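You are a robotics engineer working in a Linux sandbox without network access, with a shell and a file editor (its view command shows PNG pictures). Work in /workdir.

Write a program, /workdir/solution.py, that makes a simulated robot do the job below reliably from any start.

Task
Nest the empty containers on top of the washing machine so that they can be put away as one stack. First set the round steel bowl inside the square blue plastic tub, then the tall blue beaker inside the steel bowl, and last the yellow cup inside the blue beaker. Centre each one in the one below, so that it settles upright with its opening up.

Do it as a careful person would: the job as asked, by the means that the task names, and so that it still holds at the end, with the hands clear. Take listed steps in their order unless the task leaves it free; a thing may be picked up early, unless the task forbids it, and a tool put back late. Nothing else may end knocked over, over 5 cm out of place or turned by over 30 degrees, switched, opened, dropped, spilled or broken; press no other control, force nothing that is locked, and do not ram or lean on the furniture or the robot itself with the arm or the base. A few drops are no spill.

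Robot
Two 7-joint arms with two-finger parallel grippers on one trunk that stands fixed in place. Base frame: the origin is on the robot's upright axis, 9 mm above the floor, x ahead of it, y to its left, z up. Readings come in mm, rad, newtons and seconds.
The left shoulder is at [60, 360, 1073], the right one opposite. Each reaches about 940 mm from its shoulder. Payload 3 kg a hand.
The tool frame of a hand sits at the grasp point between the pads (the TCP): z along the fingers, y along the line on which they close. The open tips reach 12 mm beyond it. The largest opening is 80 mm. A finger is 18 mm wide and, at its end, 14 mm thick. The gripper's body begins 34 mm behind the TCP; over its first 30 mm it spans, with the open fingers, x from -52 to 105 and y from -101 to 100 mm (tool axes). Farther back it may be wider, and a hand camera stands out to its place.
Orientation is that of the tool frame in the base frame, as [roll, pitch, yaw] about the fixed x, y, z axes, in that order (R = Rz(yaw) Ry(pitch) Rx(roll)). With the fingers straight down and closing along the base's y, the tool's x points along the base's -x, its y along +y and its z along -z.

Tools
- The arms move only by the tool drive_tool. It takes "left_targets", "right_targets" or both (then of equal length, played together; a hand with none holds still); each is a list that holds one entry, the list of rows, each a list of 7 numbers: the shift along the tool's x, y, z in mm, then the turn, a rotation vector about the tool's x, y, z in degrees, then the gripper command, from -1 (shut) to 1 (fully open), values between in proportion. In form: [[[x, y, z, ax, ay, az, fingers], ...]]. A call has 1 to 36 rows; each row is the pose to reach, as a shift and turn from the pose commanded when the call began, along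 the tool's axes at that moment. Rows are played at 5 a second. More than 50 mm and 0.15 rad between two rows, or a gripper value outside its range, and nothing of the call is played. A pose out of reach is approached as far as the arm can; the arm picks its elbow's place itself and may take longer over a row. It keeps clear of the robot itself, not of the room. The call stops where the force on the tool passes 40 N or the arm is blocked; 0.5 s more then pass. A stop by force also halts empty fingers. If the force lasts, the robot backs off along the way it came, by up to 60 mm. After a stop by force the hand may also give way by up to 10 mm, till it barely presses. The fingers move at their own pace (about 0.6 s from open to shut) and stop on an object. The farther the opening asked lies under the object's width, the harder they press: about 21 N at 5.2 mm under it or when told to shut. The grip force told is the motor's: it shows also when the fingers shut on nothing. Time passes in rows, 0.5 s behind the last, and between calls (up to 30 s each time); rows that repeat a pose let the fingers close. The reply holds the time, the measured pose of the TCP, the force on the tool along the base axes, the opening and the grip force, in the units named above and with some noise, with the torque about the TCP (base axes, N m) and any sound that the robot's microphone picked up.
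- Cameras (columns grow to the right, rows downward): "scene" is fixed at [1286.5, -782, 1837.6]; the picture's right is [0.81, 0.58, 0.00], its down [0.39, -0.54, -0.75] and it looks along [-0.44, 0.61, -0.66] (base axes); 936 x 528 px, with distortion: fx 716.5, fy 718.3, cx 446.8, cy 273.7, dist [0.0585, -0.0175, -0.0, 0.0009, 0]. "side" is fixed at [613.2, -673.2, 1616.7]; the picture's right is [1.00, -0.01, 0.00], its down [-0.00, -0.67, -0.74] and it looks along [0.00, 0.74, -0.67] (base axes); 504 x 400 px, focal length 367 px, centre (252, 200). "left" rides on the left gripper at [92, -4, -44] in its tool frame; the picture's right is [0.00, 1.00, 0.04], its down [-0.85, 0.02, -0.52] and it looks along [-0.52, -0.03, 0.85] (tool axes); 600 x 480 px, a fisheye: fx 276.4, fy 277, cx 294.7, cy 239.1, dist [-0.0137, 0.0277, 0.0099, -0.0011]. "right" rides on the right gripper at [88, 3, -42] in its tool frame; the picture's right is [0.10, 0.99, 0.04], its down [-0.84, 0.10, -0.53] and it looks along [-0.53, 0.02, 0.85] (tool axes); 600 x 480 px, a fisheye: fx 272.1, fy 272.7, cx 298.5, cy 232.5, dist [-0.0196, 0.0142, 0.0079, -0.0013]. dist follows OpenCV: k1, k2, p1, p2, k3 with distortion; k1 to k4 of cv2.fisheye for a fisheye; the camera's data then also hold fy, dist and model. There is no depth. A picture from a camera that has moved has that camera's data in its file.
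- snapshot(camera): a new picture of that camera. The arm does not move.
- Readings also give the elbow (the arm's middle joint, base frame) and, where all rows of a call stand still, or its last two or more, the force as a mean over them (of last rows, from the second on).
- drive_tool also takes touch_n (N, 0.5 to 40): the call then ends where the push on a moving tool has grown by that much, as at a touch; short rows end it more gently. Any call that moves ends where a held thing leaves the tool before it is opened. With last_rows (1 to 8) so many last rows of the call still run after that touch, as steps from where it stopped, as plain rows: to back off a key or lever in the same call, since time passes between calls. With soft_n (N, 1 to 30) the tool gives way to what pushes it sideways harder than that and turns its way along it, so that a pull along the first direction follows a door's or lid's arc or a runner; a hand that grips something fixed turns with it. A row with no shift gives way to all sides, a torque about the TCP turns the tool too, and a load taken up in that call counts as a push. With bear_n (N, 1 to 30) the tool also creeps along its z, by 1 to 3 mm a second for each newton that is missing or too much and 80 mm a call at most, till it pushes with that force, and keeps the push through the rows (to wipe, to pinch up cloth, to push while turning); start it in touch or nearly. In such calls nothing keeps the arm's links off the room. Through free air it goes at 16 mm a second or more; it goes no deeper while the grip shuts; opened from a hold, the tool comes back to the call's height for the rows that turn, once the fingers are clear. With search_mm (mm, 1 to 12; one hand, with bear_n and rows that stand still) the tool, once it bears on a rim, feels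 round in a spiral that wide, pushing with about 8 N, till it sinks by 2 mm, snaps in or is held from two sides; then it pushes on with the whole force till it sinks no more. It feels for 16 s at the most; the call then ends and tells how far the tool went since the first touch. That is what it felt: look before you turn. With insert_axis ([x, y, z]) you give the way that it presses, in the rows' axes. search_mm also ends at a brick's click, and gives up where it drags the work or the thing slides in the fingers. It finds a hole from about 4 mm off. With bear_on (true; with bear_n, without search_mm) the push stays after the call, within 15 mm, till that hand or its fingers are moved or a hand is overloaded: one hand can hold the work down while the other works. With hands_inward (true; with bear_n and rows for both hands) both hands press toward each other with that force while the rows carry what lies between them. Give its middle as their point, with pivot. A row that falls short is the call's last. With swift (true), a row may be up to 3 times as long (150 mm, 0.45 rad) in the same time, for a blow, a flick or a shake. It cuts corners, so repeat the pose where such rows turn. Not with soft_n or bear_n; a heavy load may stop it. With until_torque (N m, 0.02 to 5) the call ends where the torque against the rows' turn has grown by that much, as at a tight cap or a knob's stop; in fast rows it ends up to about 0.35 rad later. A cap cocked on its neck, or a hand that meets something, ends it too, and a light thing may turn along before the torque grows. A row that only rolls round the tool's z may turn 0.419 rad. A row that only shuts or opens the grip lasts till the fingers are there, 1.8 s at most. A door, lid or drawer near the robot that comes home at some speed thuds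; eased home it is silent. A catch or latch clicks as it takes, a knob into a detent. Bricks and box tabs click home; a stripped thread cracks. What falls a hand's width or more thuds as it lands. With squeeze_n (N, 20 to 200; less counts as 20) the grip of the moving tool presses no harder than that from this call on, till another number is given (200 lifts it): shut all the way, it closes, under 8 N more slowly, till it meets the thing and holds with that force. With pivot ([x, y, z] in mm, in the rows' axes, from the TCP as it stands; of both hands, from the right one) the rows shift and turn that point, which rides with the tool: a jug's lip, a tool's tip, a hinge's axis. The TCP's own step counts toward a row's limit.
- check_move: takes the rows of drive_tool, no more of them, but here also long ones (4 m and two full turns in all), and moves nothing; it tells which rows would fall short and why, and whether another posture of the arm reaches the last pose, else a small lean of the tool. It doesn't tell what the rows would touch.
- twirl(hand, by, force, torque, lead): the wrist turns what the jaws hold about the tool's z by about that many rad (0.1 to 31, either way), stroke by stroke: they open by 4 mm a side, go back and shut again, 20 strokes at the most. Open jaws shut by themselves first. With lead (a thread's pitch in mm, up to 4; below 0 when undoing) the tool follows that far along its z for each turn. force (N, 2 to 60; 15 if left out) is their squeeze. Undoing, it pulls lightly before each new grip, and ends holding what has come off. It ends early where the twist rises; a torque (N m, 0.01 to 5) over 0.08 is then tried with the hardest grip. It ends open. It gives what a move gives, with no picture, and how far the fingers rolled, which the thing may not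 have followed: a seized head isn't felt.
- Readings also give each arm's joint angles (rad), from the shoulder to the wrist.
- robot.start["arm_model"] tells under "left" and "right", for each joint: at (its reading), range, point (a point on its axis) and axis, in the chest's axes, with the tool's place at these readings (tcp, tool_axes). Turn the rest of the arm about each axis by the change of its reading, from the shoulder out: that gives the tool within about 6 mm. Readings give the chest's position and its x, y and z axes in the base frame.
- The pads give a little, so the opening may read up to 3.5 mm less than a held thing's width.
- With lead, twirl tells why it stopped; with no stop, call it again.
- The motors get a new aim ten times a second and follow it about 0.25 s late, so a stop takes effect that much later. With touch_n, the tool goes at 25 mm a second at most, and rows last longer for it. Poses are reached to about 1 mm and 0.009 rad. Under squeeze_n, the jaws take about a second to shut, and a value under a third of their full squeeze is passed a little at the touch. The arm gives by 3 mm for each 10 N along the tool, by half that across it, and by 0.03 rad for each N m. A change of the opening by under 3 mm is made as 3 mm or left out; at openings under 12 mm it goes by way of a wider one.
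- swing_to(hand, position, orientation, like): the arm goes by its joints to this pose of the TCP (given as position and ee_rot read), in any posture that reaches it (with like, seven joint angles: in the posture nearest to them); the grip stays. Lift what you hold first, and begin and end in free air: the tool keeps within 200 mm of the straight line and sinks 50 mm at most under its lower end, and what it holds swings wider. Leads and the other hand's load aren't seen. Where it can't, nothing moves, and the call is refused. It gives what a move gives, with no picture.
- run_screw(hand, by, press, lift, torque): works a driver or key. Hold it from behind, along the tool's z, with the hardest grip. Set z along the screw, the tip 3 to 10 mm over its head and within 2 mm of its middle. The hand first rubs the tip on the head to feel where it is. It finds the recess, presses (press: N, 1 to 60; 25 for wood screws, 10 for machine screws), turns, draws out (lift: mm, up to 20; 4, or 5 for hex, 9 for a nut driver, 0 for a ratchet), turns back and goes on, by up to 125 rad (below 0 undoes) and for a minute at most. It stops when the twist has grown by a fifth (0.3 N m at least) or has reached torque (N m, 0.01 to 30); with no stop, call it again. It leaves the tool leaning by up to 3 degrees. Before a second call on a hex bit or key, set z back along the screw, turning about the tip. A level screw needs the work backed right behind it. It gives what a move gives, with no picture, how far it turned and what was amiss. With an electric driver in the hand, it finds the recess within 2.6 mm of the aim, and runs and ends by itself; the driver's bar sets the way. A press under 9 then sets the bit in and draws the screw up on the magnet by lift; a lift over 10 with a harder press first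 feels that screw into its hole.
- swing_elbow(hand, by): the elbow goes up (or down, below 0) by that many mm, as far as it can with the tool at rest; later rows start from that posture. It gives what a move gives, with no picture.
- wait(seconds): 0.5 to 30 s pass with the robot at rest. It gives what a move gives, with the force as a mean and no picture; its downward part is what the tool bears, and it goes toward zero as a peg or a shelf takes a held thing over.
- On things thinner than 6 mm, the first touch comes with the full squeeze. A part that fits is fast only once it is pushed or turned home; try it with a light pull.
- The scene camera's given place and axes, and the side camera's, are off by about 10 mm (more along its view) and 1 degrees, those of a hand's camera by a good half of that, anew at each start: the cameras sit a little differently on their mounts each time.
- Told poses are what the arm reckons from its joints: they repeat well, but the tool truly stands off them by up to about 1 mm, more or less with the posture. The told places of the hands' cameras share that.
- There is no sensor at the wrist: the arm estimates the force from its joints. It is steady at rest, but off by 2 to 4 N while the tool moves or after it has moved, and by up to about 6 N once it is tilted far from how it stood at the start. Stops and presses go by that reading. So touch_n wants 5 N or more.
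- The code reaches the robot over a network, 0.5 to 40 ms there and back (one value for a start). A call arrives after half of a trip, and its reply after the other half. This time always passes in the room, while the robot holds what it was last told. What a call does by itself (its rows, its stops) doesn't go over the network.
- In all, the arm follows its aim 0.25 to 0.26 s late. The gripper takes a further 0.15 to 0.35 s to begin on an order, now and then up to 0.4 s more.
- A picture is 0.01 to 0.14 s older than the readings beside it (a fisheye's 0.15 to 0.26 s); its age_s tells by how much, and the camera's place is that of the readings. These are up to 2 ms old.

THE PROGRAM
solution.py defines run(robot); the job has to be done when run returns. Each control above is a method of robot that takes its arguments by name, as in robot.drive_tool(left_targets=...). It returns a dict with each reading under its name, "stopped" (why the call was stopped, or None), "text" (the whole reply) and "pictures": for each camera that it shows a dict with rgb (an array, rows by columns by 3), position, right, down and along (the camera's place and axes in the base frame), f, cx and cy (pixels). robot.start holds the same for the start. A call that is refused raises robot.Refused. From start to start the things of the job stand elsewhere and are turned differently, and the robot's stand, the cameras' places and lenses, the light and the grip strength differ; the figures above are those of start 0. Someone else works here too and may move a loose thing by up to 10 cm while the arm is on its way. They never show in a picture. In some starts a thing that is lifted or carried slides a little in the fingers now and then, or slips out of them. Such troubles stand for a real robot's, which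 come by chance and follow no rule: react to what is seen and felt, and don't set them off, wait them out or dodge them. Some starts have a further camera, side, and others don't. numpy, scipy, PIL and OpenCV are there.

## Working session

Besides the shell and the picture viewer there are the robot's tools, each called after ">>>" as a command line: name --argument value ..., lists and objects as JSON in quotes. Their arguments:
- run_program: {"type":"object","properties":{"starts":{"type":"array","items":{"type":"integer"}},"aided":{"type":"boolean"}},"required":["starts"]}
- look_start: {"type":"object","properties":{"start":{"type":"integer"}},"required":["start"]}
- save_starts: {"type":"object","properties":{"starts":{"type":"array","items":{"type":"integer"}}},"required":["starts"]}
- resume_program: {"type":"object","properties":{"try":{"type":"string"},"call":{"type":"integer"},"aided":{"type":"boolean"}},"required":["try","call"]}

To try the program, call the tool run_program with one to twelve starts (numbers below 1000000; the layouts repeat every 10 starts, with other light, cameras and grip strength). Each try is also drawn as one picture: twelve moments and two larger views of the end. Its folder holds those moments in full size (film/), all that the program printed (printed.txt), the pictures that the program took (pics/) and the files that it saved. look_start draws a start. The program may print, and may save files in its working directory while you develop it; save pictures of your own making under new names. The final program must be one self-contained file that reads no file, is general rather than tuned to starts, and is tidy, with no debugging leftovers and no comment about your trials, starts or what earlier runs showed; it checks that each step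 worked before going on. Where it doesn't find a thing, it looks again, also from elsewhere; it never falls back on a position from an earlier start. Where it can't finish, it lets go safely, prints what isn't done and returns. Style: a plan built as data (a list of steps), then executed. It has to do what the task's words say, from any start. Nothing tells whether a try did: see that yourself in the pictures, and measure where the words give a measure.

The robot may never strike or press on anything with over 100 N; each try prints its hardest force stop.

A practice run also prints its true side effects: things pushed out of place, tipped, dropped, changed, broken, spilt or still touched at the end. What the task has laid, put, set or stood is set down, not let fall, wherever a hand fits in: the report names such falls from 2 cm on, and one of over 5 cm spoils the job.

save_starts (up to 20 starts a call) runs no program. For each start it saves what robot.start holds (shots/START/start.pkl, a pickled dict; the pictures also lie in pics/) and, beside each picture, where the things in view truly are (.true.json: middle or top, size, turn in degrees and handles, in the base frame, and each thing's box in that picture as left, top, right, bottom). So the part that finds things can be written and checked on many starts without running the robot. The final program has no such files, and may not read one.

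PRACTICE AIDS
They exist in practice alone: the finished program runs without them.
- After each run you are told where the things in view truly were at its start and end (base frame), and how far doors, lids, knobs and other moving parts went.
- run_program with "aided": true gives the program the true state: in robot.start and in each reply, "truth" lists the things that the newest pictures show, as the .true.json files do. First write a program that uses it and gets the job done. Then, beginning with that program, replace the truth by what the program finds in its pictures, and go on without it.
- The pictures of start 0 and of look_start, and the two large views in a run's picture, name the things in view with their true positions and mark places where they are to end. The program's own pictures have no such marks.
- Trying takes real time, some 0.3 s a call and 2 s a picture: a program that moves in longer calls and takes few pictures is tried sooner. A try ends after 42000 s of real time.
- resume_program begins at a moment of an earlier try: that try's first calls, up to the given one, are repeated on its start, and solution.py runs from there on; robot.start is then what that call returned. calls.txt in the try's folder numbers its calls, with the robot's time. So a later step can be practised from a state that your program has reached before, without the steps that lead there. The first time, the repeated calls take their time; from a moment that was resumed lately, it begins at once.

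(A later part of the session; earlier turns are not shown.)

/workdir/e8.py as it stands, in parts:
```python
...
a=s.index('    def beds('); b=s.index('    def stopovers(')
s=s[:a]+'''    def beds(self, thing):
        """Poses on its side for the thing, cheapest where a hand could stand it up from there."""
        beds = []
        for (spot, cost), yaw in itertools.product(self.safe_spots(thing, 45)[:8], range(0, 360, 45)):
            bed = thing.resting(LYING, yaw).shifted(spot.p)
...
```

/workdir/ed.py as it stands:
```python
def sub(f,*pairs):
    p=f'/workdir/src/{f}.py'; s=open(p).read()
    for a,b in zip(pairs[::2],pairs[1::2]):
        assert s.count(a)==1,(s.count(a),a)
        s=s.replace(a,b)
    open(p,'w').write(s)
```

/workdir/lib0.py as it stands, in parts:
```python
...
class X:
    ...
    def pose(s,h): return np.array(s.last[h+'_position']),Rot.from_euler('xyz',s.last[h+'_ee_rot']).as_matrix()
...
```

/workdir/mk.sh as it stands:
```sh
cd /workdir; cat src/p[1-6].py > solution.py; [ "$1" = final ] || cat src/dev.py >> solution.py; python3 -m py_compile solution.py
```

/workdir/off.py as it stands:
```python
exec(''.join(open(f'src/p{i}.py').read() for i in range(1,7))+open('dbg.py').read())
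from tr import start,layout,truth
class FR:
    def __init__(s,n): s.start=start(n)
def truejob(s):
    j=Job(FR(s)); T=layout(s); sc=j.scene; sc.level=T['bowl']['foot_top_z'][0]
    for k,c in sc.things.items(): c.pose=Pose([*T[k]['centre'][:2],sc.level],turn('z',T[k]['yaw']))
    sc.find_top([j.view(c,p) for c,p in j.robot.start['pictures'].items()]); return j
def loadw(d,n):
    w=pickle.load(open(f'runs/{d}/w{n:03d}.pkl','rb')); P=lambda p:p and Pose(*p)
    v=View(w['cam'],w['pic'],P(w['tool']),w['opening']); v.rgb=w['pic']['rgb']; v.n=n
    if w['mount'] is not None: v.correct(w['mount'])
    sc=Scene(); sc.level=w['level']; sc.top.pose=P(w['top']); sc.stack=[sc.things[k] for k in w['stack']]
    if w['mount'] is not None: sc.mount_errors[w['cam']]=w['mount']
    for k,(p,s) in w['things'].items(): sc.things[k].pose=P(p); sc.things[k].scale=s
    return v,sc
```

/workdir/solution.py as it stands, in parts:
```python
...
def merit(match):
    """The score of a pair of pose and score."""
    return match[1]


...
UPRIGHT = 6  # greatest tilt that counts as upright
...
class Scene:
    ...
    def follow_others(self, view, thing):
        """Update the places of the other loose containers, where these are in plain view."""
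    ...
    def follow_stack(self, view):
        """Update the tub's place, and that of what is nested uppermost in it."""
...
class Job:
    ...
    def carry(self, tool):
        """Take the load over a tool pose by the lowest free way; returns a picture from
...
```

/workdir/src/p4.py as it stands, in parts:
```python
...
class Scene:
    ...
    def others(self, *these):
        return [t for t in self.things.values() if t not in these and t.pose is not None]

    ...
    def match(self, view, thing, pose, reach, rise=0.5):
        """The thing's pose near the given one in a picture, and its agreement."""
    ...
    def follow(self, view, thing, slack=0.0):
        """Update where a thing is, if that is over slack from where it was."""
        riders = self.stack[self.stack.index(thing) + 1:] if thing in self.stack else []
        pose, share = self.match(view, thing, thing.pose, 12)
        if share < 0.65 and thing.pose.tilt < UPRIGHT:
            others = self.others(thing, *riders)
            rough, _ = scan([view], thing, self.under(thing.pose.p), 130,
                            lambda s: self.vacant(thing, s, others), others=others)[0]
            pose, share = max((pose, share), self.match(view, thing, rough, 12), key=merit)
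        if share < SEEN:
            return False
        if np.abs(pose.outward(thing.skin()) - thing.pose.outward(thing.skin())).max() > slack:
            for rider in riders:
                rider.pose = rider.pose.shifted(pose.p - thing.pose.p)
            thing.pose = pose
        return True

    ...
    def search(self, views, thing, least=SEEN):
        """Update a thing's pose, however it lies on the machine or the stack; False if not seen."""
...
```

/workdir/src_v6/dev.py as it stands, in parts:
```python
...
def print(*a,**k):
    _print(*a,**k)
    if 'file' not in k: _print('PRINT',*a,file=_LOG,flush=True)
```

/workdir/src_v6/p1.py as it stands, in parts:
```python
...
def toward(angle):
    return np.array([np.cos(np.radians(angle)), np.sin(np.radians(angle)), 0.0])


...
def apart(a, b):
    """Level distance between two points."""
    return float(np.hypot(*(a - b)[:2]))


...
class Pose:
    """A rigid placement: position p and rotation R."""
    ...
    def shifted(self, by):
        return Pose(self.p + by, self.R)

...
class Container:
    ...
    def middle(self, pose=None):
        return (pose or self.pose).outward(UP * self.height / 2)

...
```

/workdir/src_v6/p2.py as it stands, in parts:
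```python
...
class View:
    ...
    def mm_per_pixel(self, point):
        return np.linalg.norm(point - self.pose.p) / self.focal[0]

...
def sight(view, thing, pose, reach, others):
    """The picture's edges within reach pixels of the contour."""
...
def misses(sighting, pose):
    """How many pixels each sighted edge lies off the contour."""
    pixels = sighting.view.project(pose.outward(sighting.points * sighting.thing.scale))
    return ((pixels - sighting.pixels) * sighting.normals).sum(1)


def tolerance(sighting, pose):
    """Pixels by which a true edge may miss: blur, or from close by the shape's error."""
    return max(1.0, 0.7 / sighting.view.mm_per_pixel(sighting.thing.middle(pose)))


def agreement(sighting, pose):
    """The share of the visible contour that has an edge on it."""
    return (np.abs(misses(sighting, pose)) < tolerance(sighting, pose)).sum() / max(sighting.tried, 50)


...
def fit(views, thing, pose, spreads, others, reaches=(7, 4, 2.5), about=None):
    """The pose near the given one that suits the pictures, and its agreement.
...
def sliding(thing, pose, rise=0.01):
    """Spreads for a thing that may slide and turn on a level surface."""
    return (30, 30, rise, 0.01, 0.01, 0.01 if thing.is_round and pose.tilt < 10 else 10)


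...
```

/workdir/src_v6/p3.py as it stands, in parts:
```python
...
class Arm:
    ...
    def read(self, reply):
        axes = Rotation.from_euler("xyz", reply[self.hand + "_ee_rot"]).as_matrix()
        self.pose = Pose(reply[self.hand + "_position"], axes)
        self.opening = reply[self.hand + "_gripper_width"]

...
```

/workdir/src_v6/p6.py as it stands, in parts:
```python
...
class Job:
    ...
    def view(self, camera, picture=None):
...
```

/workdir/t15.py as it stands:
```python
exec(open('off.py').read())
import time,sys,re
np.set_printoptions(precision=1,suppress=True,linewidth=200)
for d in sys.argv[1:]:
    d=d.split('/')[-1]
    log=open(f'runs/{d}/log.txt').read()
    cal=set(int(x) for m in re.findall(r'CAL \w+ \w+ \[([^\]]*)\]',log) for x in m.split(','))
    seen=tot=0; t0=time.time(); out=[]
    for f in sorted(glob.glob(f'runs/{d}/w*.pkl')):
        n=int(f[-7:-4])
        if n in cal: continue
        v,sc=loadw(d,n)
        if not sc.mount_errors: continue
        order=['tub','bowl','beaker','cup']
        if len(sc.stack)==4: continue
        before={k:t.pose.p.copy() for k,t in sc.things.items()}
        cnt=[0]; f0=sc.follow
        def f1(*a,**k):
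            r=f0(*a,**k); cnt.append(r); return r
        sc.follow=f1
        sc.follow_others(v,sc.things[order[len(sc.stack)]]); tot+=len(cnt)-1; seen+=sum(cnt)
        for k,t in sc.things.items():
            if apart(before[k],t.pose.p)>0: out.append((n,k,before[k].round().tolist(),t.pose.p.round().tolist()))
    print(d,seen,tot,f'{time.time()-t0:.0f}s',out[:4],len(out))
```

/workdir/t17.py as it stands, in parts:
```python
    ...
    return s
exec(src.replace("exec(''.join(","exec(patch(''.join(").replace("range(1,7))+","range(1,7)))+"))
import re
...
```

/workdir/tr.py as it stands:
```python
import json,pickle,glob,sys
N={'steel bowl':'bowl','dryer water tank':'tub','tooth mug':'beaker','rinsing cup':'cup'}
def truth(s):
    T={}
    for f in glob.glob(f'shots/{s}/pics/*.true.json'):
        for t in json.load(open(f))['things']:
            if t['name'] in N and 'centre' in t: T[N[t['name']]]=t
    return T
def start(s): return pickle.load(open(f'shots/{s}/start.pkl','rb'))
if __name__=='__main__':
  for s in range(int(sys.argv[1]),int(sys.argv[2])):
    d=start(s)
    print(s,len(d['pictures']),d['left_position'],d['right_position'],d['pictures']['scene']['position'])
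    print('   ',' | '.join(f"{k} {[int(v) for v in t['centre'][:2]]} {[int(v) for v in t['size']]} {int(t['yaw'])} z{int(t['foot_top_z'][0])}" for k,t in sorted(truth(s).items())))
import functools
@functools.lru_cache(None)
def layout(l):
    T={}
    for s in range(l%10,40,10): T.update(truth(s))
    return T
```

>>> run_program --starts '[100]'

```text
start 100: the program ran to its end; ended at 338 s after 150 calls; force stops 0; side effects: none; picture: runs/022_start100/film.png
truly, at the start (base frame, mm): steel bowl middle [857.0, -237.0, 869.0], turned -107.0 degrees; dryer cup top [749.0, -41.0, 845.0], turned 99.0 degrees; tooth mug middle [831.0, 354.0, 889.0], turned 77.0 degrees; soda bowl top [857.0, -237.0, 845.0], turned -107.0 degrees; rinsing cup middle [532.0, 26.0, 879.0], turned -62.0 degrees; tooth mug top [831.0, 354.0, 846.0], turned 77.0 degrees; toothpaste tube middle [689.0, 565.0, 1352.0], turned -48.0 degrees; serum pump bottle middle [644.0, 610.0, 1315.0], turned -51.0 degrees; serum pump bottle pump middle [642.0, 608.0, 1381.0], slid to -0.0 (shut 0.0, open 12.0)
truly, at the end (base frame, mm): steel bowl middle [750.0, -41.0, 873.0], turned -121.0 degrees; dryer cup top [749.0, -41.0, 845.0], turned 99.0 degrees; tooth mug middle [752.0, -42.0, 897.0], turned 52.0 degrees; soda bowl top [750.0, -41.0, 849.0], turned -121.0 degrees; rinsing cup middle [752.0, -42.0, 921.0], turned -61.0 degrees; tooth mug top [752.0, -42.0, 854.0], turned 52.0 degrees; serum pump bottle middle [644.0, 610.0, 1315.0], turned -51.0 degrees; toothpaste tube middle [689.0, 565.0, 1352.0], turned -48.0 degrees; serum pump bottle pump middle [642.0, 608.0, 1381.0], slid to -0.0 (shut 0.0, open 12.0); basin tap lever middle [632.0, 676.0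, 984.0], turned to -0.0 degrees (shut 0.0, open 22.0); cough syrup bottle cap middle [490.0, 789.0, 1366.0], turned -29.0 degrees; baby oil bottle cap middle [458.0, 819.0, 1344.0], turned -34.0 degrees; right shower door middle [245.0, 864.0, 1168.0], turned to 26.6 degrees (shut 0.0, open 36.0)
truly, parts that move: serum pump bottle pump slides from 0 (shut) to 12 (open) mm: -0 at the start, -0 to -0 on the way, -0 at the end; basin tap lever turns from 0 (shut) to 22 (open) degrees: -0 at the start, -0 to -0 on the way, -0 at the end; right shower door turns from 0 (shut) to 36 (open) degrees: 26.6 at the start, 26.6 to 26.6 on the way, 26.6 at the end; sensor soap dispenser power button slides from 0 (shut) to 3 (open) mm: -0 at the start, -0 to -0 on the way, -0 at the end; washing machine programme dial turns from 0 (shut) to 240 (open) degrees: -0 at the start, -0 to -0 on the way, -0 at the end; washing machine detergent drawer slides from 0 (shut) to 240 (open) mm: 0 at the start, 0 to 0 on the way, 0 at the end; washing machine start button slides from 0 (shut) to 3 (open) mm: -0 at the start, -0 to -0 on the way, -0 at the end; washer water valve turns from -90 (shut) to 0 (open) degrees: 0 at the start, 0 to 0 on the way, 0 at the end
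cup: it has slid in the fingers
cup: it is not where it was let go
```

```bash
cd /workdir && grep "CAL" runs/022_start100/log.txt | cut -c1-400; grep -B42 -m1 "PRINT" runs/022_start100/log.txt | cut -c1-170; grep "sunken" runs/022_start100/log.txt; echo; grep -h "sunken (., (v[0-9]*, v[0-9]*), cup" runs/019*/log.txt | cut -c1-100
```

```text
CAL right True [5, 6, 7, 8, 9] [3.91, 0.08, 8.23, 0.1, 0.32, -0.03] 842.0 {'tub': ([750.3, -40.8, 842.0], [0.996, 1.001, 0.996]), 'cup': ([532.9, 25.5, 842.0], [0.987, 0.987, 0.998]), 'beaker': ([832.8, 354.5, 842.0], [0.998, 0.998, 1.005]), 'bowl': ([857.5, -237.2, 842.0], [1.0, 1.0, 0.995])}
CAL left True [19, 20, 21, 22, 23] [-3.13, 4.8, 12.09, 0.19, -0.68, 0.27] 841.4 {'tub': ([748.9, -40.1, 841.4], [0.996, 1.001, 0.994]), 'cup': ([532.2, 27.8, 841.4], [0.989, 0.989, 0.999]), 'beaker': ([832.2, 353.7, 841.4], [0.996, 0.996, 1.004]), 'bowl': ([750.3, -41.2, 843.8], [1.001, 1.001, 0.998])}
   fit ((v36), cup, P[516.7  13.  861.7] tilt 18.0) -> (P[519.9  14.5 864.8] tilt 13.7, 0.60) 0.0s
   fit ((v36), cup, P[546.2  37.9 861.6] tilt 18.0) -> (P[540.9  34.6 861.8] tilt 18.3, 0.41) 0.0s
   fit ((v36), cup, P[531.5  25.4 854.6] tilt 0.0) -> (P[530.3  23.  849.5] tilt 2.5, 0.58) 0.0s
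   fit ((v36), cup, P[538.3  17.1 855.4] tilt 9.9) -> (P[529.3  22.2 850.8] tilt 2.0, 0.61) 0.0s
   fit ((v36), cup, P[524.4  33.6 855.6] tilt 9.9) -> (P[526.9  23.8 848.3] tilt 10.2, 0.53) 0.0s
   fit ((v36), cup, P[524.   19.1 855.4] tilt 9.0) -> (P[530.   22.9 846.8] tilt 7.4, 0.67) 0.0s
   fit ((v36), cup, P[539.   31.8 855.3] tilt 9.0) -> (P[533.6  24.3 850.6] tilt 1.6, 0.51) 0.0s
   fit ((v36), cup, P[516.7  13.  857.7] tilt 18.0) -> (P[531.   23.7 847.4] tilt 2.1, 0.59) 0.0s
   fit ((v36), cup, P[546.2  37.9 857.6] tilt 18.0) -> (P[538.1  29.  861.9] tilt 16.1, 0.44) 0.0s
   fit ((v36), cup, P[531.5  25.4 850.6] tilt 0.0) -> (P[531.   23.9 845.9] tilt 4.2, 0.80) 0.0s
   fit ((v36), cup, P[538.3  17.1 851.4] tilt 9.9) -> (P[531.4  23.5 845.8] tilt 4.1, 0.73) 0.0s
   fit ((v36), cup, P[524.4  33.6 851.6] tilt 9.9) -> (P[530.6  24.7 845.8] tilt 4.6, 0.61) 0.0s
   fit ((v36), cup, P[524.   19.1 851.4] tilt 9.0) -> (P[530.6  23.4 846.2] tilt 5.8, 0.74) 0.0s
   fit ((v36), cup, P[539.   31.8 851.3] tilt 9.0) -> (P[532.5  24.7 845.1] tilt 0.5, 0.96) 0.0s
   fit ((v36), cup, P[516.7  13.  853.7] tilt 18.0) -> (P[531.3  23.9 845.7] tilt 3.4, 0.81) 0.0s
   fit ((v36), cup, P[546.2  37.9 853.6] tilt 18.0) -> (P[535.6  25.4 845.4] tilt 2.5, 0.70) 0.0s
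   fit ((v36), cup, P[531.5  25.4 846.6] tilt 0.0) -> (P[532.6  24.7 845.1] tilt 0.5, 0.97) 0.0s
   fit ((v36), cup, P[538.3  17.1 847.4] tilt 9.9) -> (P[532.6  24.7 845.1] tilt 0.5, 0.97) 0.0s
   fit ((v36), cup, P[524.4  33.6 847.6] tilt 9.9) -> (P[532.6  24.7 845.1] tilt 0.5, 0.97) 0.0s
   fit ((v36), cup, P[524.   19.1 847.4] tilt 9.0) -> (P[530.9  23.7 846. ] tilt 4.6, 0.77) 0.0s
   fit ((v36), cup, P[539.   31.8 847.3] tilt 9.0) -> (P[532.5  24.6 845.2] tilt 0.5, 0.97) 0.0s
   fit ((v36), cup, P[516.7  13.  849.7] tilt 18.0) -> (P[523.1  15.5 849.1] tilt 8.2, 0.41) 0.0s
   fit ((v36), cup, P[546.2  37.9 849.6] tilt 18.0) -> (P[538.7  26.3 843.9] tilt 8.7, 0.51) 0.0s
   fit ((v36), cup, P[531.5  25.4 842.6] tilt 0.0) -> (P[532.6  24.7 845.1] tilt 0.5, 0.97) 0.0s
   fit ((v36), cup, P[538.3  17.1 843.4] tilt 9.9) -> (P[532.6  24.7 845.1] tilt 0.5, 0.96) 0.0s
   fit ((v36), cup, P[524.4  33.6 843.6] tilt 9.9) -> (P[532.5  24.7 845.1] tilt 0.5, 0.97) 0.0s
   fit ((v36), cup, P[524.   19.1 843.4] tilt 9.0) -> (P[532.6  24.7 845.1] tilt 0.5, 0.97) 0.0s
   fit ((v36), cup, P[539.   31.8 843.3] tilt 9.0) -> (P[532.5  24.7 845.1] tilt 0.5, 0.96) 0.0s
   fit ((v36), cup, P[516.7  13.  845.7] tilt 18.0) -> (P[527.2  18.2 840.3] tilt 8.2, 0.64) 0.0s
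   fit ((v36), cup, P[546.2  37.9 845.6] tilt 18.0) -> (P[533.7  25.5 845.4] tilt 8.8, 0.50) 0.0s
   fit ((v36), cup, P[531.5  25.4 838.6] tilt 0.0) -> (P[532.6  24.7 845.1] tilt 0.5, 0.97) 0.0s
   fit ((v36), cup, P[538.3  17.1 839.4] tilt 9.9) -> (P[532.6  24.7 845.1] tilt 0.5, 0.97) 0.0s
   fit ((v36), cup, P[524.4  33.6 839.6] tilt 9.9) -> (P[532.5  24.7 845.1] tilt 0.5, 0.96) 0.0s
   fit ((v36), cup, P[524.   19.1 839.4] tilt 9.0) -> (P[529.5  21.7 839.2] tilt 7.0, 0.66) 0.0s
   fit ((v36), cup, P[539.   31.8 839.3] tilt 9.0) -> (P[533.8  25.4 845.1] tilt 7.7, 0.51) 0.0s
   fit ((v36), cup, P[516.7  13.  841.7] tilt 18.0) -> (P[527.   19.3 837.3] tilt 10.9, 0.59) 0.0s
   fit ((v36), cup, P[546.2  37.9 841.6] tilt 18.0) -> (P[538.1  27.5 844.5] tilt 11.2, 0.43) 0.0s
HOLD cup v36 [ 2.6 -1.1 21.4] [ 0.2 -0.4 -0. ]
t199.4 right n9 {'touch_n': 6} at [532.2  25.2 928.1] tw 1 lean 8 w 55.8 F [ 0.2 -0.9 -0.3] stopped in row 4 (right hand): the force on the tool changed by as much as was
t200.7 right n2  at [532.2  25.2 928.1] tw 1 lean 8 w 79.6 F [ 0.3 -0.6 -0.7] 
t202.4 right n6  at [529.   23.1 952.6] tw 1 lean 8 w 79.6 F [ 0.3 -0.5 -1.3] 
t203.9 right n5  at [ 529.4   22.8 1012.6] tw 1 lean 8 w 79.6 F [ 0.   0.4 -1.9] 
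PRINT cup: it has slid in the fingers
   sunken (., (v17, v18), bowl) -> (P[752.2 -40.9 844.4] tilt 0.0, 0.71) 0.3s
   sunken (., (v31, v32), beaker) -> (P[751.3 -41.2 848.7] tilt 0.0, 0.75) 0.4s
   sunken (., (v48), cup) -> (P[747.3 -44.4 893.8] tilt 0.0, 0.84) 0.2s
   sunken (., (v49), cup) -> (P[750.9 -43.2 895.7] tilt 0.0, 0.94) 0.1s
   sunken (., (v50), cup) -> (P[747.7 -43.6 887.3] tilt 0.0, 0.90) 0.1s
   sunken (., (v51, v52), cup) -> (P[752.4 -42.5 885.5] tilt 0.0, 0.89) 0.4s

   sunken (., (v42, v43), cup) -> (P[751.3 110.9 892.9] tilt 0.0, 0.93) 0.4s
   sunken (., (v42, v43), cup) -> (P[720.5 143.5 892.3] tilt 0.0, 0.93) 0.4s
   sunken (., (v53, v54), cup) -> (P[666.5 111.9 891. ] tilt 0.0, 0.93) 0.4s
   sunken (., (v43, v44), cup) -> (P[654.4 194.  902.7] tilt 0.0, 0.96) 0.3s
   sunken (., (v50, v51), cup) -> (P[757.1 -44.6 885.4] tilt 0.0, 0.84) 0.4s
   sunken (., (v40, v41), cup) -> (P[745.8 148.8 896.9] tilt 0.0, 0.99) 0.4s
   sunken (., (v45, v46), cup) -> (P[761.8   8.3 888. ] tilt 0.0, 0.67) 0.4s
   sunken (., (v44, v45), cup) -> (P[718.2  88.  898.2] tilt 0.0, 0.96) 0.4s
   sunken (., (v36, v37), cup) -> (P[558.8 642.7 888.7] tilt 0.0, 0.90) 0.3s
   sunken (., (v36, v37), cup) -> (P[856.9 131.2 886.4] tilt 0.0, 0.75) 0.4s
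```

```bash
cd /workdir && grep -A6 "sunken (., (v51, v52)" runs/022_start100/log.txt | cut -c1-170; echo; grep "tub, " runs/022_start100/log.txt | tail -14 | cut -c1-130; export OMP_NUM_THREADS=1 OPENBLAS_NUM_THREADS=1; cat > t19.py <<'EOF'
exec(open('off.py').read())
np.set_printoptions(precision=1,suppress=True,linewidth=200)
ims=[]
for n in (51,52):
    v,sc=loadw('022_start100',n); t=sc.things['tub']
    s=sight(v,t,t.pose,2.5,sc.others(t)); m=misses(s,t.pose)
    print(n,t.pose.p,agreement(s,t.pose),s.tried,[(q.p,round(r,2)) for q,r in [sc.match(v,t,t.pose,12),fit([v],t,t.pose,sliding(t,t.pose,0.5),sc.others(t)),fit([v],t,t.pose,sliding(t,t.pose,3),sc.others(t))]])
    im=cv2.resize(np.array(v.rgb),None,fx=2,fy=2)
    for p,e in zip(s.pixels,m): cv2.circle(im,tuple(int(x) for x in 2*p+1),2,(0,255,0) if abs(e)<tolerance(s,t.pose) else (255,0,0),-1)
    ims.append(im[40:640,300:940]); print(m[::4])
cv2.imwrite('pics/a.png',np.hstack(ims)[...,::-1])
EOF
python3 t19.py
```

```text
   sunken (., (v51, v52), cup) -> (P[752.4 -42.5 885.5] tilt 0.0, 0.89) 0.4s
   fit ((v52), tub, P[750.4 -38.6 841.4] tilt 0.0) -> (P[750.  -37.9 841.2] tilt 0.0, 0.47) 0.0s
   scan ((v52), tub, [748.9 -40.1 841.4], 130) -> (P[748.9 -30.1 841.4] tilt 0.0, 0.71) 0.4s
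   fit ((v52), tub, P[750.4 -39.1 841.4] tilt 0.0) -> (P[750.  -37.9 841.2] tilt 0.0, 0.47) 0.0s
PRINT cup: it is not where it was let go
t285.6 right n2  at [ 733.2  -49.2 1071.9] tw 64 lean 1 w 79.6 F [ 0.2  0.2 -0.5] 
t289.2 right n15  at [ 720.4  -35.1 1077.1] tw -10 lean 7 w 79.6 F [ 0.2 -1.7 -2.9] 

   fit ((v23), tub, P[759.3 -45.3 842. ] tilt 0.0) -> (P[759.1 -37.4 852.8] tilt 0.0, 0.92) 0.0s
   fit ((v28), tub, P[748.9 -38.6 841.4] tilt 0.0) -> (P[747.3 -39.6 841.4] tilt 0.0, 0.94) 0.0s
   fit ((v30), tub, P[748.9 -38.6 841.4] tilt 0.0) -> (P[749.1 -38.8 841.5] tilt 0.0, 0.99) 0.0s
   fit ((v32), tub, P[750.4 -40.1 841.4] tilt 0.0) -> (P[749.9 -39.9 841.7] tilt 0.0, 0.94) 0.0s
   fit ((v37), tub, P[751.9 -41.6 841.4] tilt 0.0) -> (P[750.  -40.7 841.8] tilt 0.0, 0.86) 0.0s
   fit ((v44), tub, P[751.9 -38.6 841.4] tilt 0.0) -> (P[751.7 -40.6 841.7] tilt 0.0, 0.57) 0.0s
   scan ((v44), tub, [748.9 -40.1 841.4], 130) -> (P[758.9 -40.1 841.4] tilt 0.0, 0.52) 0.4s
   fit ((v44), tub, P[751.4 -40.1 841.4] tilt 0.0) -> (P[751.7 -40.6 841.7] tilt 0.0, 0.58) 0.0s
   fit ((v45), tub, P[756.4 -40.1 841.4] tilt 0.0) -> (P[757.1 -39.2 841. ] tilt 0.0, 0.86) 0.0s
   fit ((v47), tub, P[751.9 -41.6 841.4] tilt 0.0) -> (P[750.5 -40.7 842.2] tilt 0.0, 0.99) 0.0s
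   fit ((v52), tub, P[750.4 -38.6 841.4] tilt 0.0) -> (P[750.  -37.9 841.2] tilt 0.0, 0.47) 0.0s
   scan ((v52), tub, [748.9 -40.1 841.4], 130) -> (P[748.9 -30.1 841.4] tilt 0.0, 0.71) 0.4s
   fit ((v52), tub, P[750.4 -39.1 841.4] tilt 0.0) -> (P[750.  -37.9 841.2] tilt 0.0, 0.47) 0.0s
   fit ((v53), tub, P[748.9 -41.6 841.4] tilt 0.0) -> (P[750.1 -42.3 841.1] tilt 0.0, 0.75) 0.0s
51 [748.9 -40.1 841.4] 0.36792452830188677 106 [(array([752.8, -40.6, 841.9]), np.float64(0.79)), (array([752.8, -40.6, 841.9]), np.float64(0.79)), (array([752.8, -40.6, 842.2]), np.float64(0.78))]
[-0.  -0.8 -1.3 -1.1 -1.3 -1.5 -1.9 -2.  -2.  -2.5  2.   1.6  1.5  1.4  1.1  1.1  1.   1.1  1.6  1.1  1.   1.   0.7  0.4  0.6  0.2]
52 [748.9 -40.1 841.4] 0.5 112 [(array([749.8, -36.7, 841.4]), np.float64(0.74)), (array([749.8, -36.7, 841.4]), np.float64(0.74)), (array([749.8, -36.7, 841.2]), np.float64(0.74))]
[-0.7 -1.  -1.1 -1.3 -1.6 -1.5 -1.9  0.8  1.3  0.8  0.7  0.6  0.7  0.9  0.6  0.4  1.7  1.9  1.8  1.5  1.1  1.3  0.7  0.2  0.3  0.  -0.2 -0.4]
```

View /workdir/pics/a.png

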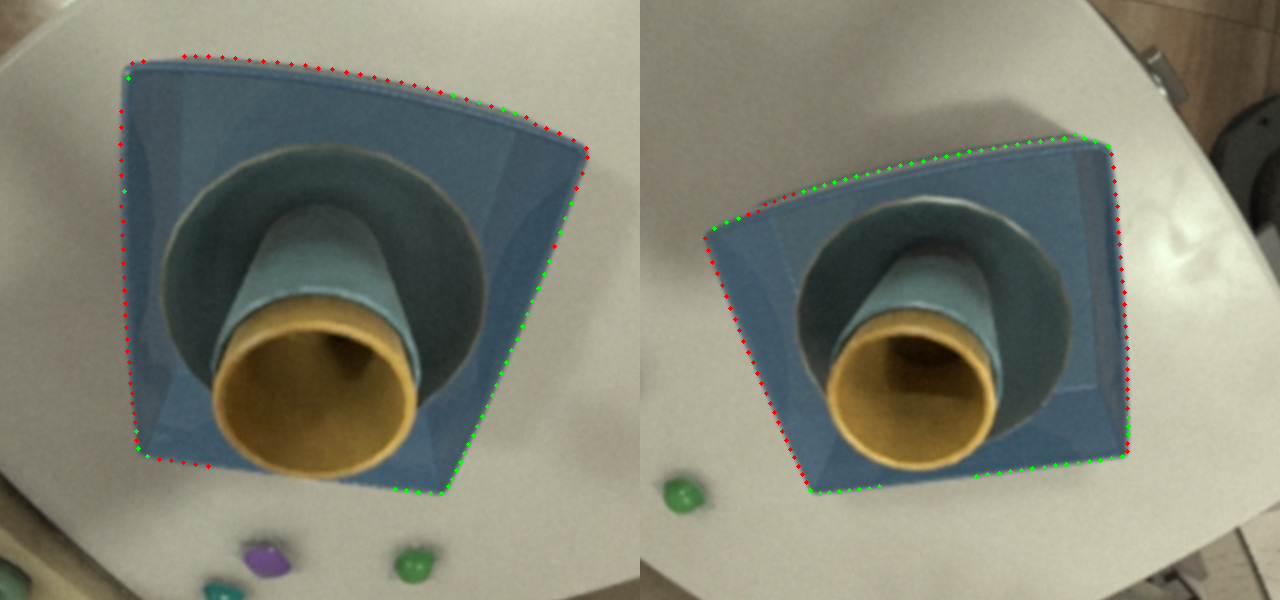

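```bash
cd /workdir && export OMP_NUM_THREADS=1 OPENBLAS_NUM_THREADS=1; cat > t20.py <<'EOF'
import sys,re
exec(open('off.py').read())
np.set_printoptions(precision=2,suppress=True,linewidth=200)
K=float(sys.argv[1])
def tolerance(sighting,pose):
    thing=sighting.thing
    return max(1.0,max(0.7,K*thing.radius)/sighting.view.mm_per_pixel(thing.middle(pose)))
S=[];R=[];rng=np.random.default_rng(0)
for d in sorted(glob.glob('runs/019_*')+glob.glob('runs/022_*')+glob.glob('runs/015_start2*')):
    d=d[5:]; log=open(f'runs/{d}/log.txt').read()
    cal=set(int(x) for m in re.findall(r'CAL \w+ \w+ \[([^\]]*)\]',log) for x in m.split(','))
    for n in sorted(set(int(x) for x in re.findall(r'fit \(\(v(\d+)\), tub',log))-cal):
        v,sc=loadw(d,n); t=sc.things['tub']
        if apart(v.tool.p,t.pose.p)>90: continue
        cur=list(sc.things.values())[::-1][len(sc.stack)-1]
        m=re.search(rf'HOLD \w+ v{n} ',log)
        if m:
            q=re.findall(rf'fit \(\(v{n}\), {cur.name}, P\[([^\]]*)\]',log)[0]; cur.pose=Pose(np.array(q.split(),float))
        p,s=sc.match(v,t,t.pose,12); S.append(s)
        t.pose=t.pose.shifted(t.pose.R[:,rng.integers(2)]*rng.choice([-1,1])*rng.uniform(16,90))
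        r=sc.follow(v,t,5); R.append((r,apart(t.pose.p,p.p)))
R=np.array(R); print(K,len(S),np.sort(S)[:8],np.median(S),'moved: lost',(R[:,0]==0).sum(),'wrong',np.sort(R[R[:,0]>0,1])[-5:])
EOF
(python3 t20.py 0 > o1.txt 2>&1 & python3 t20.py 0.012 > o2.txt 2>&1; wait); cat o1.txt o2.txt
```

```text
0.0 91 [0.74 0.74 0.74 0.75 0.81 0.81 0.82 0.83] 0.9702970297029703 moved: lost 15 wrong [ 65.62  72.55  77.46  82.   108.95]
0.012 91 [0.75 0.75 0.78 0.86 0.88 0.89 0.9  0.92] 0.990990990990991 moved: lost 14 wrong [ 65.62  66.19  77.46  82.   108.95]
```

```bash
cd /workdir && export OMP_NUM_THREADS=1 OPENBLAS_NUM_THREADS=1; python3 - <<'EOF'
from ed import sub
sub('p2','''    return max(1.0, 0.7 / sighting.view.mm_per_pixel(sighting.thing.middle(pose)))
''','''    view, thing = sighting.view, sighting.thing
    return max(1.0, max(0.7, 0.012 * thing.radius) / view.mm_per_pixel(thing.middle(pose)))
''')
EOF
cat > t20.py <<'EOF'
import sys,re
src=open('off.py').read()
patch=lambda s:s.replace('share < 0.65 and','share < '+sys.argv[1]+' and')
exec(src.replace("exec(''.join(","exec(patch(''.join(").replace("range(1,7))+","range(1,7)))+"))
np.set_printoptions(precision=2,suppress=True,linewidth=200)
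N=0;rng=np.random.default_rng(0)
for d in sorted(glob.glob('runs/019_*')+glob.glob('runs/022_*')+glob.glob('runs/015_start2*')):
    d=d[5:]; log=open(f'runs/{d}/log.txt').read()
    for n in sorted(set(int(x) for x in re.findall(r'fit \(\(v(\d+)\), tub',log))):
        m=re.search(rf'HOLD (\w+) v{n} ',log)
        if not m: continue
        for rep in range(2):
            v,sc=loadw(d,n); t=sc.things['tub']; cur=sc.things[m.group(1)]
            q=re.findall(rf'fit \(\(v{n}\), {cur.name}, P\[([^\]]*)\]',log)[0]; cur.pose=Pose(np.array(q.split(),float))
            off=apart(cur.pose.p,t.pose.p); p0=t.pose.p
            if off>30: continue
            by=(t.pose.R[:,rng.integers(2)]*rng.choice([-1,1]) if rep else toward(rng.uniform(0,360)))*rng.uniform(16,100)
            for s in sc.stack: s.pose=s.pose.shifted(by)
            s0=sc.match(v,t,t.pose,12)[1]; r=sc.follow(v,t,5); N+=1
            if not r or apart(t.pose.p,p0)>8: print(sys.argv[1],d,n,cur.name,rep,r,round(s0,2),round(apart(t.pose.p,p0)))
print(N)
EOF
(python3 t20.py 0.65 > o1.txt 2>&1 & python3 t20.py 0.85 > o2.txt 2>&1; wait); cat o1.txt o2.txt
```

```text
0.65 015_start24 16 bowl 1 True 0.0 12
0.65 015_start24 25 beaker 0 True 0.48 15
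0.65 019_start26 16 bowl 0 True 0.0 9
0.65 019_start26 30 beaker 1 True 0.67 11
0.65 019_start30 31 beaker 1 True 0.65 85
0.65 019_start31 38 cup 1 True 0.67 13
0.65 019_start32 43 cup 1 True 0.78 56
0.65 019_start34 16 bowl 0 True 0.0 12
0.65 019_start34 25 beaker 0 True 0.0 14
0.65 019_start35 16 bowl 0 True 0.66 13
90
0.85 015_start24 16 bowl 1 True 0.0 12
0.85 015_start24 25 beaker 0 True 0.48 15
0.85 019_start26 16 bowl 0 True 0.0 9
0.85 019_start34 16 bowl 0 True 0.0 12
0.85 019_start34 25 beaker 0 True 0.0 14
90
```

```bash
cd /workdir && export OMP_NUM_THREADS=1 OPENBLAS_NUM_THREADS=1; python3 - <<'EOF'
from ed import sub
sub('p4','''        if share < 0.65 and thing.pose.tilt < UPRIGHT:
''','''        sure = 0.65 if thing.is_round else 0.85  # straight sides still match if it was moved along them
        if share < sure and thing.pose.tilt < UPRIGHT:
''')
sub('p6','not self.scene.follow_stack(views[-1]):','not any(map(self.scene.follow_stack, views[::-1])):')
EOF
(python3 t15.py runs/019_start2* runs/022_* > o1.txt 2>&1 &  python3 t15.py runs/019_start3* > o2.txt 2>&1; wait); cat o1.txt o2.txt
cat > t21.py <<'EOF'
import sys,re
exec(open('off.py').read())
N=0
for d in sorted(glob.glob('runs/019_*')+glob.glob('runs/02[02]_*')+glob.glob('runs/015_start2*')):
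    d=d[5:]; log=open(f'runs/{d}/log.txt').read()
    for k,n in re.findall(r'HOLD (\w+) v(\d+) ',log):
        v,sc=loadw(d,int(n)); t=sc.things['tub']; cur=sc.things[k]
        q=re.findall(rf'fit \(\(v{n}\), {k}, P\[([^\]]*)\]',log)[0]; cur.pose=Pose(np.array(q.split(),float)); p0=t.pose.p
        r=sc.follow(v,t,10); N+=1
        if apart(t.pose.p,p0)>0: print(d,n,k,r,round(apart(t.pose.p,p0)))
print(N,'carry views')
EOF
python3 t21.py; sh mk.sh final; md5sum solution.py; awk 'length>120' solution.py
```

```text
019_start26 16 16 4s [] 0
019_start27 11 11 3s [] 0
019_start28 19 19 5s [] 0
019_start29 12 13 3s [] 0
022_start100 16 16 4s [] 0
019_start30 11 11 2s [] 0
019_start31 16 16 3s [] 0
019_start32 10 10 2s [] 0
019_start33 13 13 4s [] 0
019_start34 10 10 3s [] 0
019_start35 9 9 3s [] 0
015_start23 36 cup True 15
015_start24 22 beaker True 14
019_start26 13 bowl True 15
020_start31 56 cup True 127
258 carry views
6dd78132ba5d2656c29a2b5e4346adc0  solution.py
```

```bash
cd /workdir && export OMP_NUM_THREADS=1 OPENBLAS_NUM_THREADS=1; cat > t21.py <<'EOF'
import sys,re
exec(open('off.py').read())
N=0; V=[]
for d in sorted(glob.glob('runs/019_*')+glob.glob('runs/02[02]_*')+glob.glob('runs/015_start2*')):
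    d=d[5:]; log=open(f'runs/{d}/log.txt').read()
    for k,n in re.findall(r'HOLD (\w+) v(\d+) ',log):
        v,sc=loadw(d,int(n)); t=sc.things['tub']; cur=sc.things[k]
        q=re.findall(rf'fit \(\(v{n}\), {k}, P\[([^\]]*)\]',log)[0]; cur.pose=Pose(np.array(q.split(),float)); P0=t.pose
        used=f'fit ((v{n}), tub' in log
        tried=lambda p:sight(v,t,p,2.5,sc.others(t)).tried
        a=sc.match(v,t,P0,12)[1],tried(P0)
        if used: V.append(a[1])
        r=sc.follow(v,t,10); N+=1
        if apart(t.pose.p,P0.p)>0: print(d,n,k,'used',used,round(apart(t.pose.p,P0.p)),np.round(a,2),np.round((sc.match(v,t,t.pose,3)[1],tried(t.pose)),2))
print(N,'carry views',sorted(V)[:40])
EOF
python3 t21.py
```

```text
015_start23 36 cup used False 15 [ 0.82 41.  ] [ 0.84 45.  ]
015_start24 22 beaker used False 14 [ 0.7 40. ] [ 0.82 42.  ]
019_start26 13 bowl used False 15 [ 0.78 39.  ] [ 0.82 42.  ]
020_start31 56 cup used False 127 [ 0. 20.] [ 0.7 52. ]
258 carry views [26, 34, 35, 39, 42, 42, 42, 44, 44, 45, 45, 46, 47, 48, 48, 49, 49, 49, 50, 50, 51, 52, 53, 53, 53, 53, 54, 54, 54, 56, 56, 56, 57, 57, 58, 58, 59, 59, 60, 60]
```

```bash
cd /workdir && export OMP_NUM_THREADS=1 OPENBLAS_NUM_THREADS=1; python3 - <<'EOF'
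from ed import sub
sub('p4','''            pose, share = max((pose, share), self.match(view, thing, rough, 12), key=merit)
''','''            moved = self.match(view, thing, rough, 12)
            if merit(moved) > share + 0.05:
                pose, share = moved
''')
sub('p6','scene.follow(self.carry(stopover), scene.stack[0], slack=10)','scene.follow_others(self.carry(stopover), thing)')
EOF
sed -i 's/r=sc.follow(v,t,10); N+=1/B={k:x.pose.p for k,x in sc.things.items()}; sc.follow_others(v,cur); N+=1; [print(d,n,k) for k,x in sc.things.items() if apart(x.pose.p,B[k])>0]/' t21.py
(python3 t21.py > o1.txt 2>&1 & python3 t20.py 0.85 > o2.txt 2>&1; wait); cut -c1-100 o1.txt o2.txt; sh mk.sh final; cp -r src src_v7; md5sum solution.py
```

```text
258 carry views [26, 34, 35, 39, 42, 42, 42, 44, 44, 45, 45, 46, 47, 48, 48, 49, 49, 49, 50, 50, 51,
0.85 015_start24 16 bowl 1 True 0.0 12
0.85 015_start24 25 beaker 0 True 0.48 15
0.85 019_start26 16 bowl 0 True 0.0 9
0.85 019_start34 16 bowl 0 True 0.0 12
0.85 019_start34 25 beaker 0 True 0.0 14
90
8e37db2c83dc5b40e9f015f6bdb39e9d  solution.py
```

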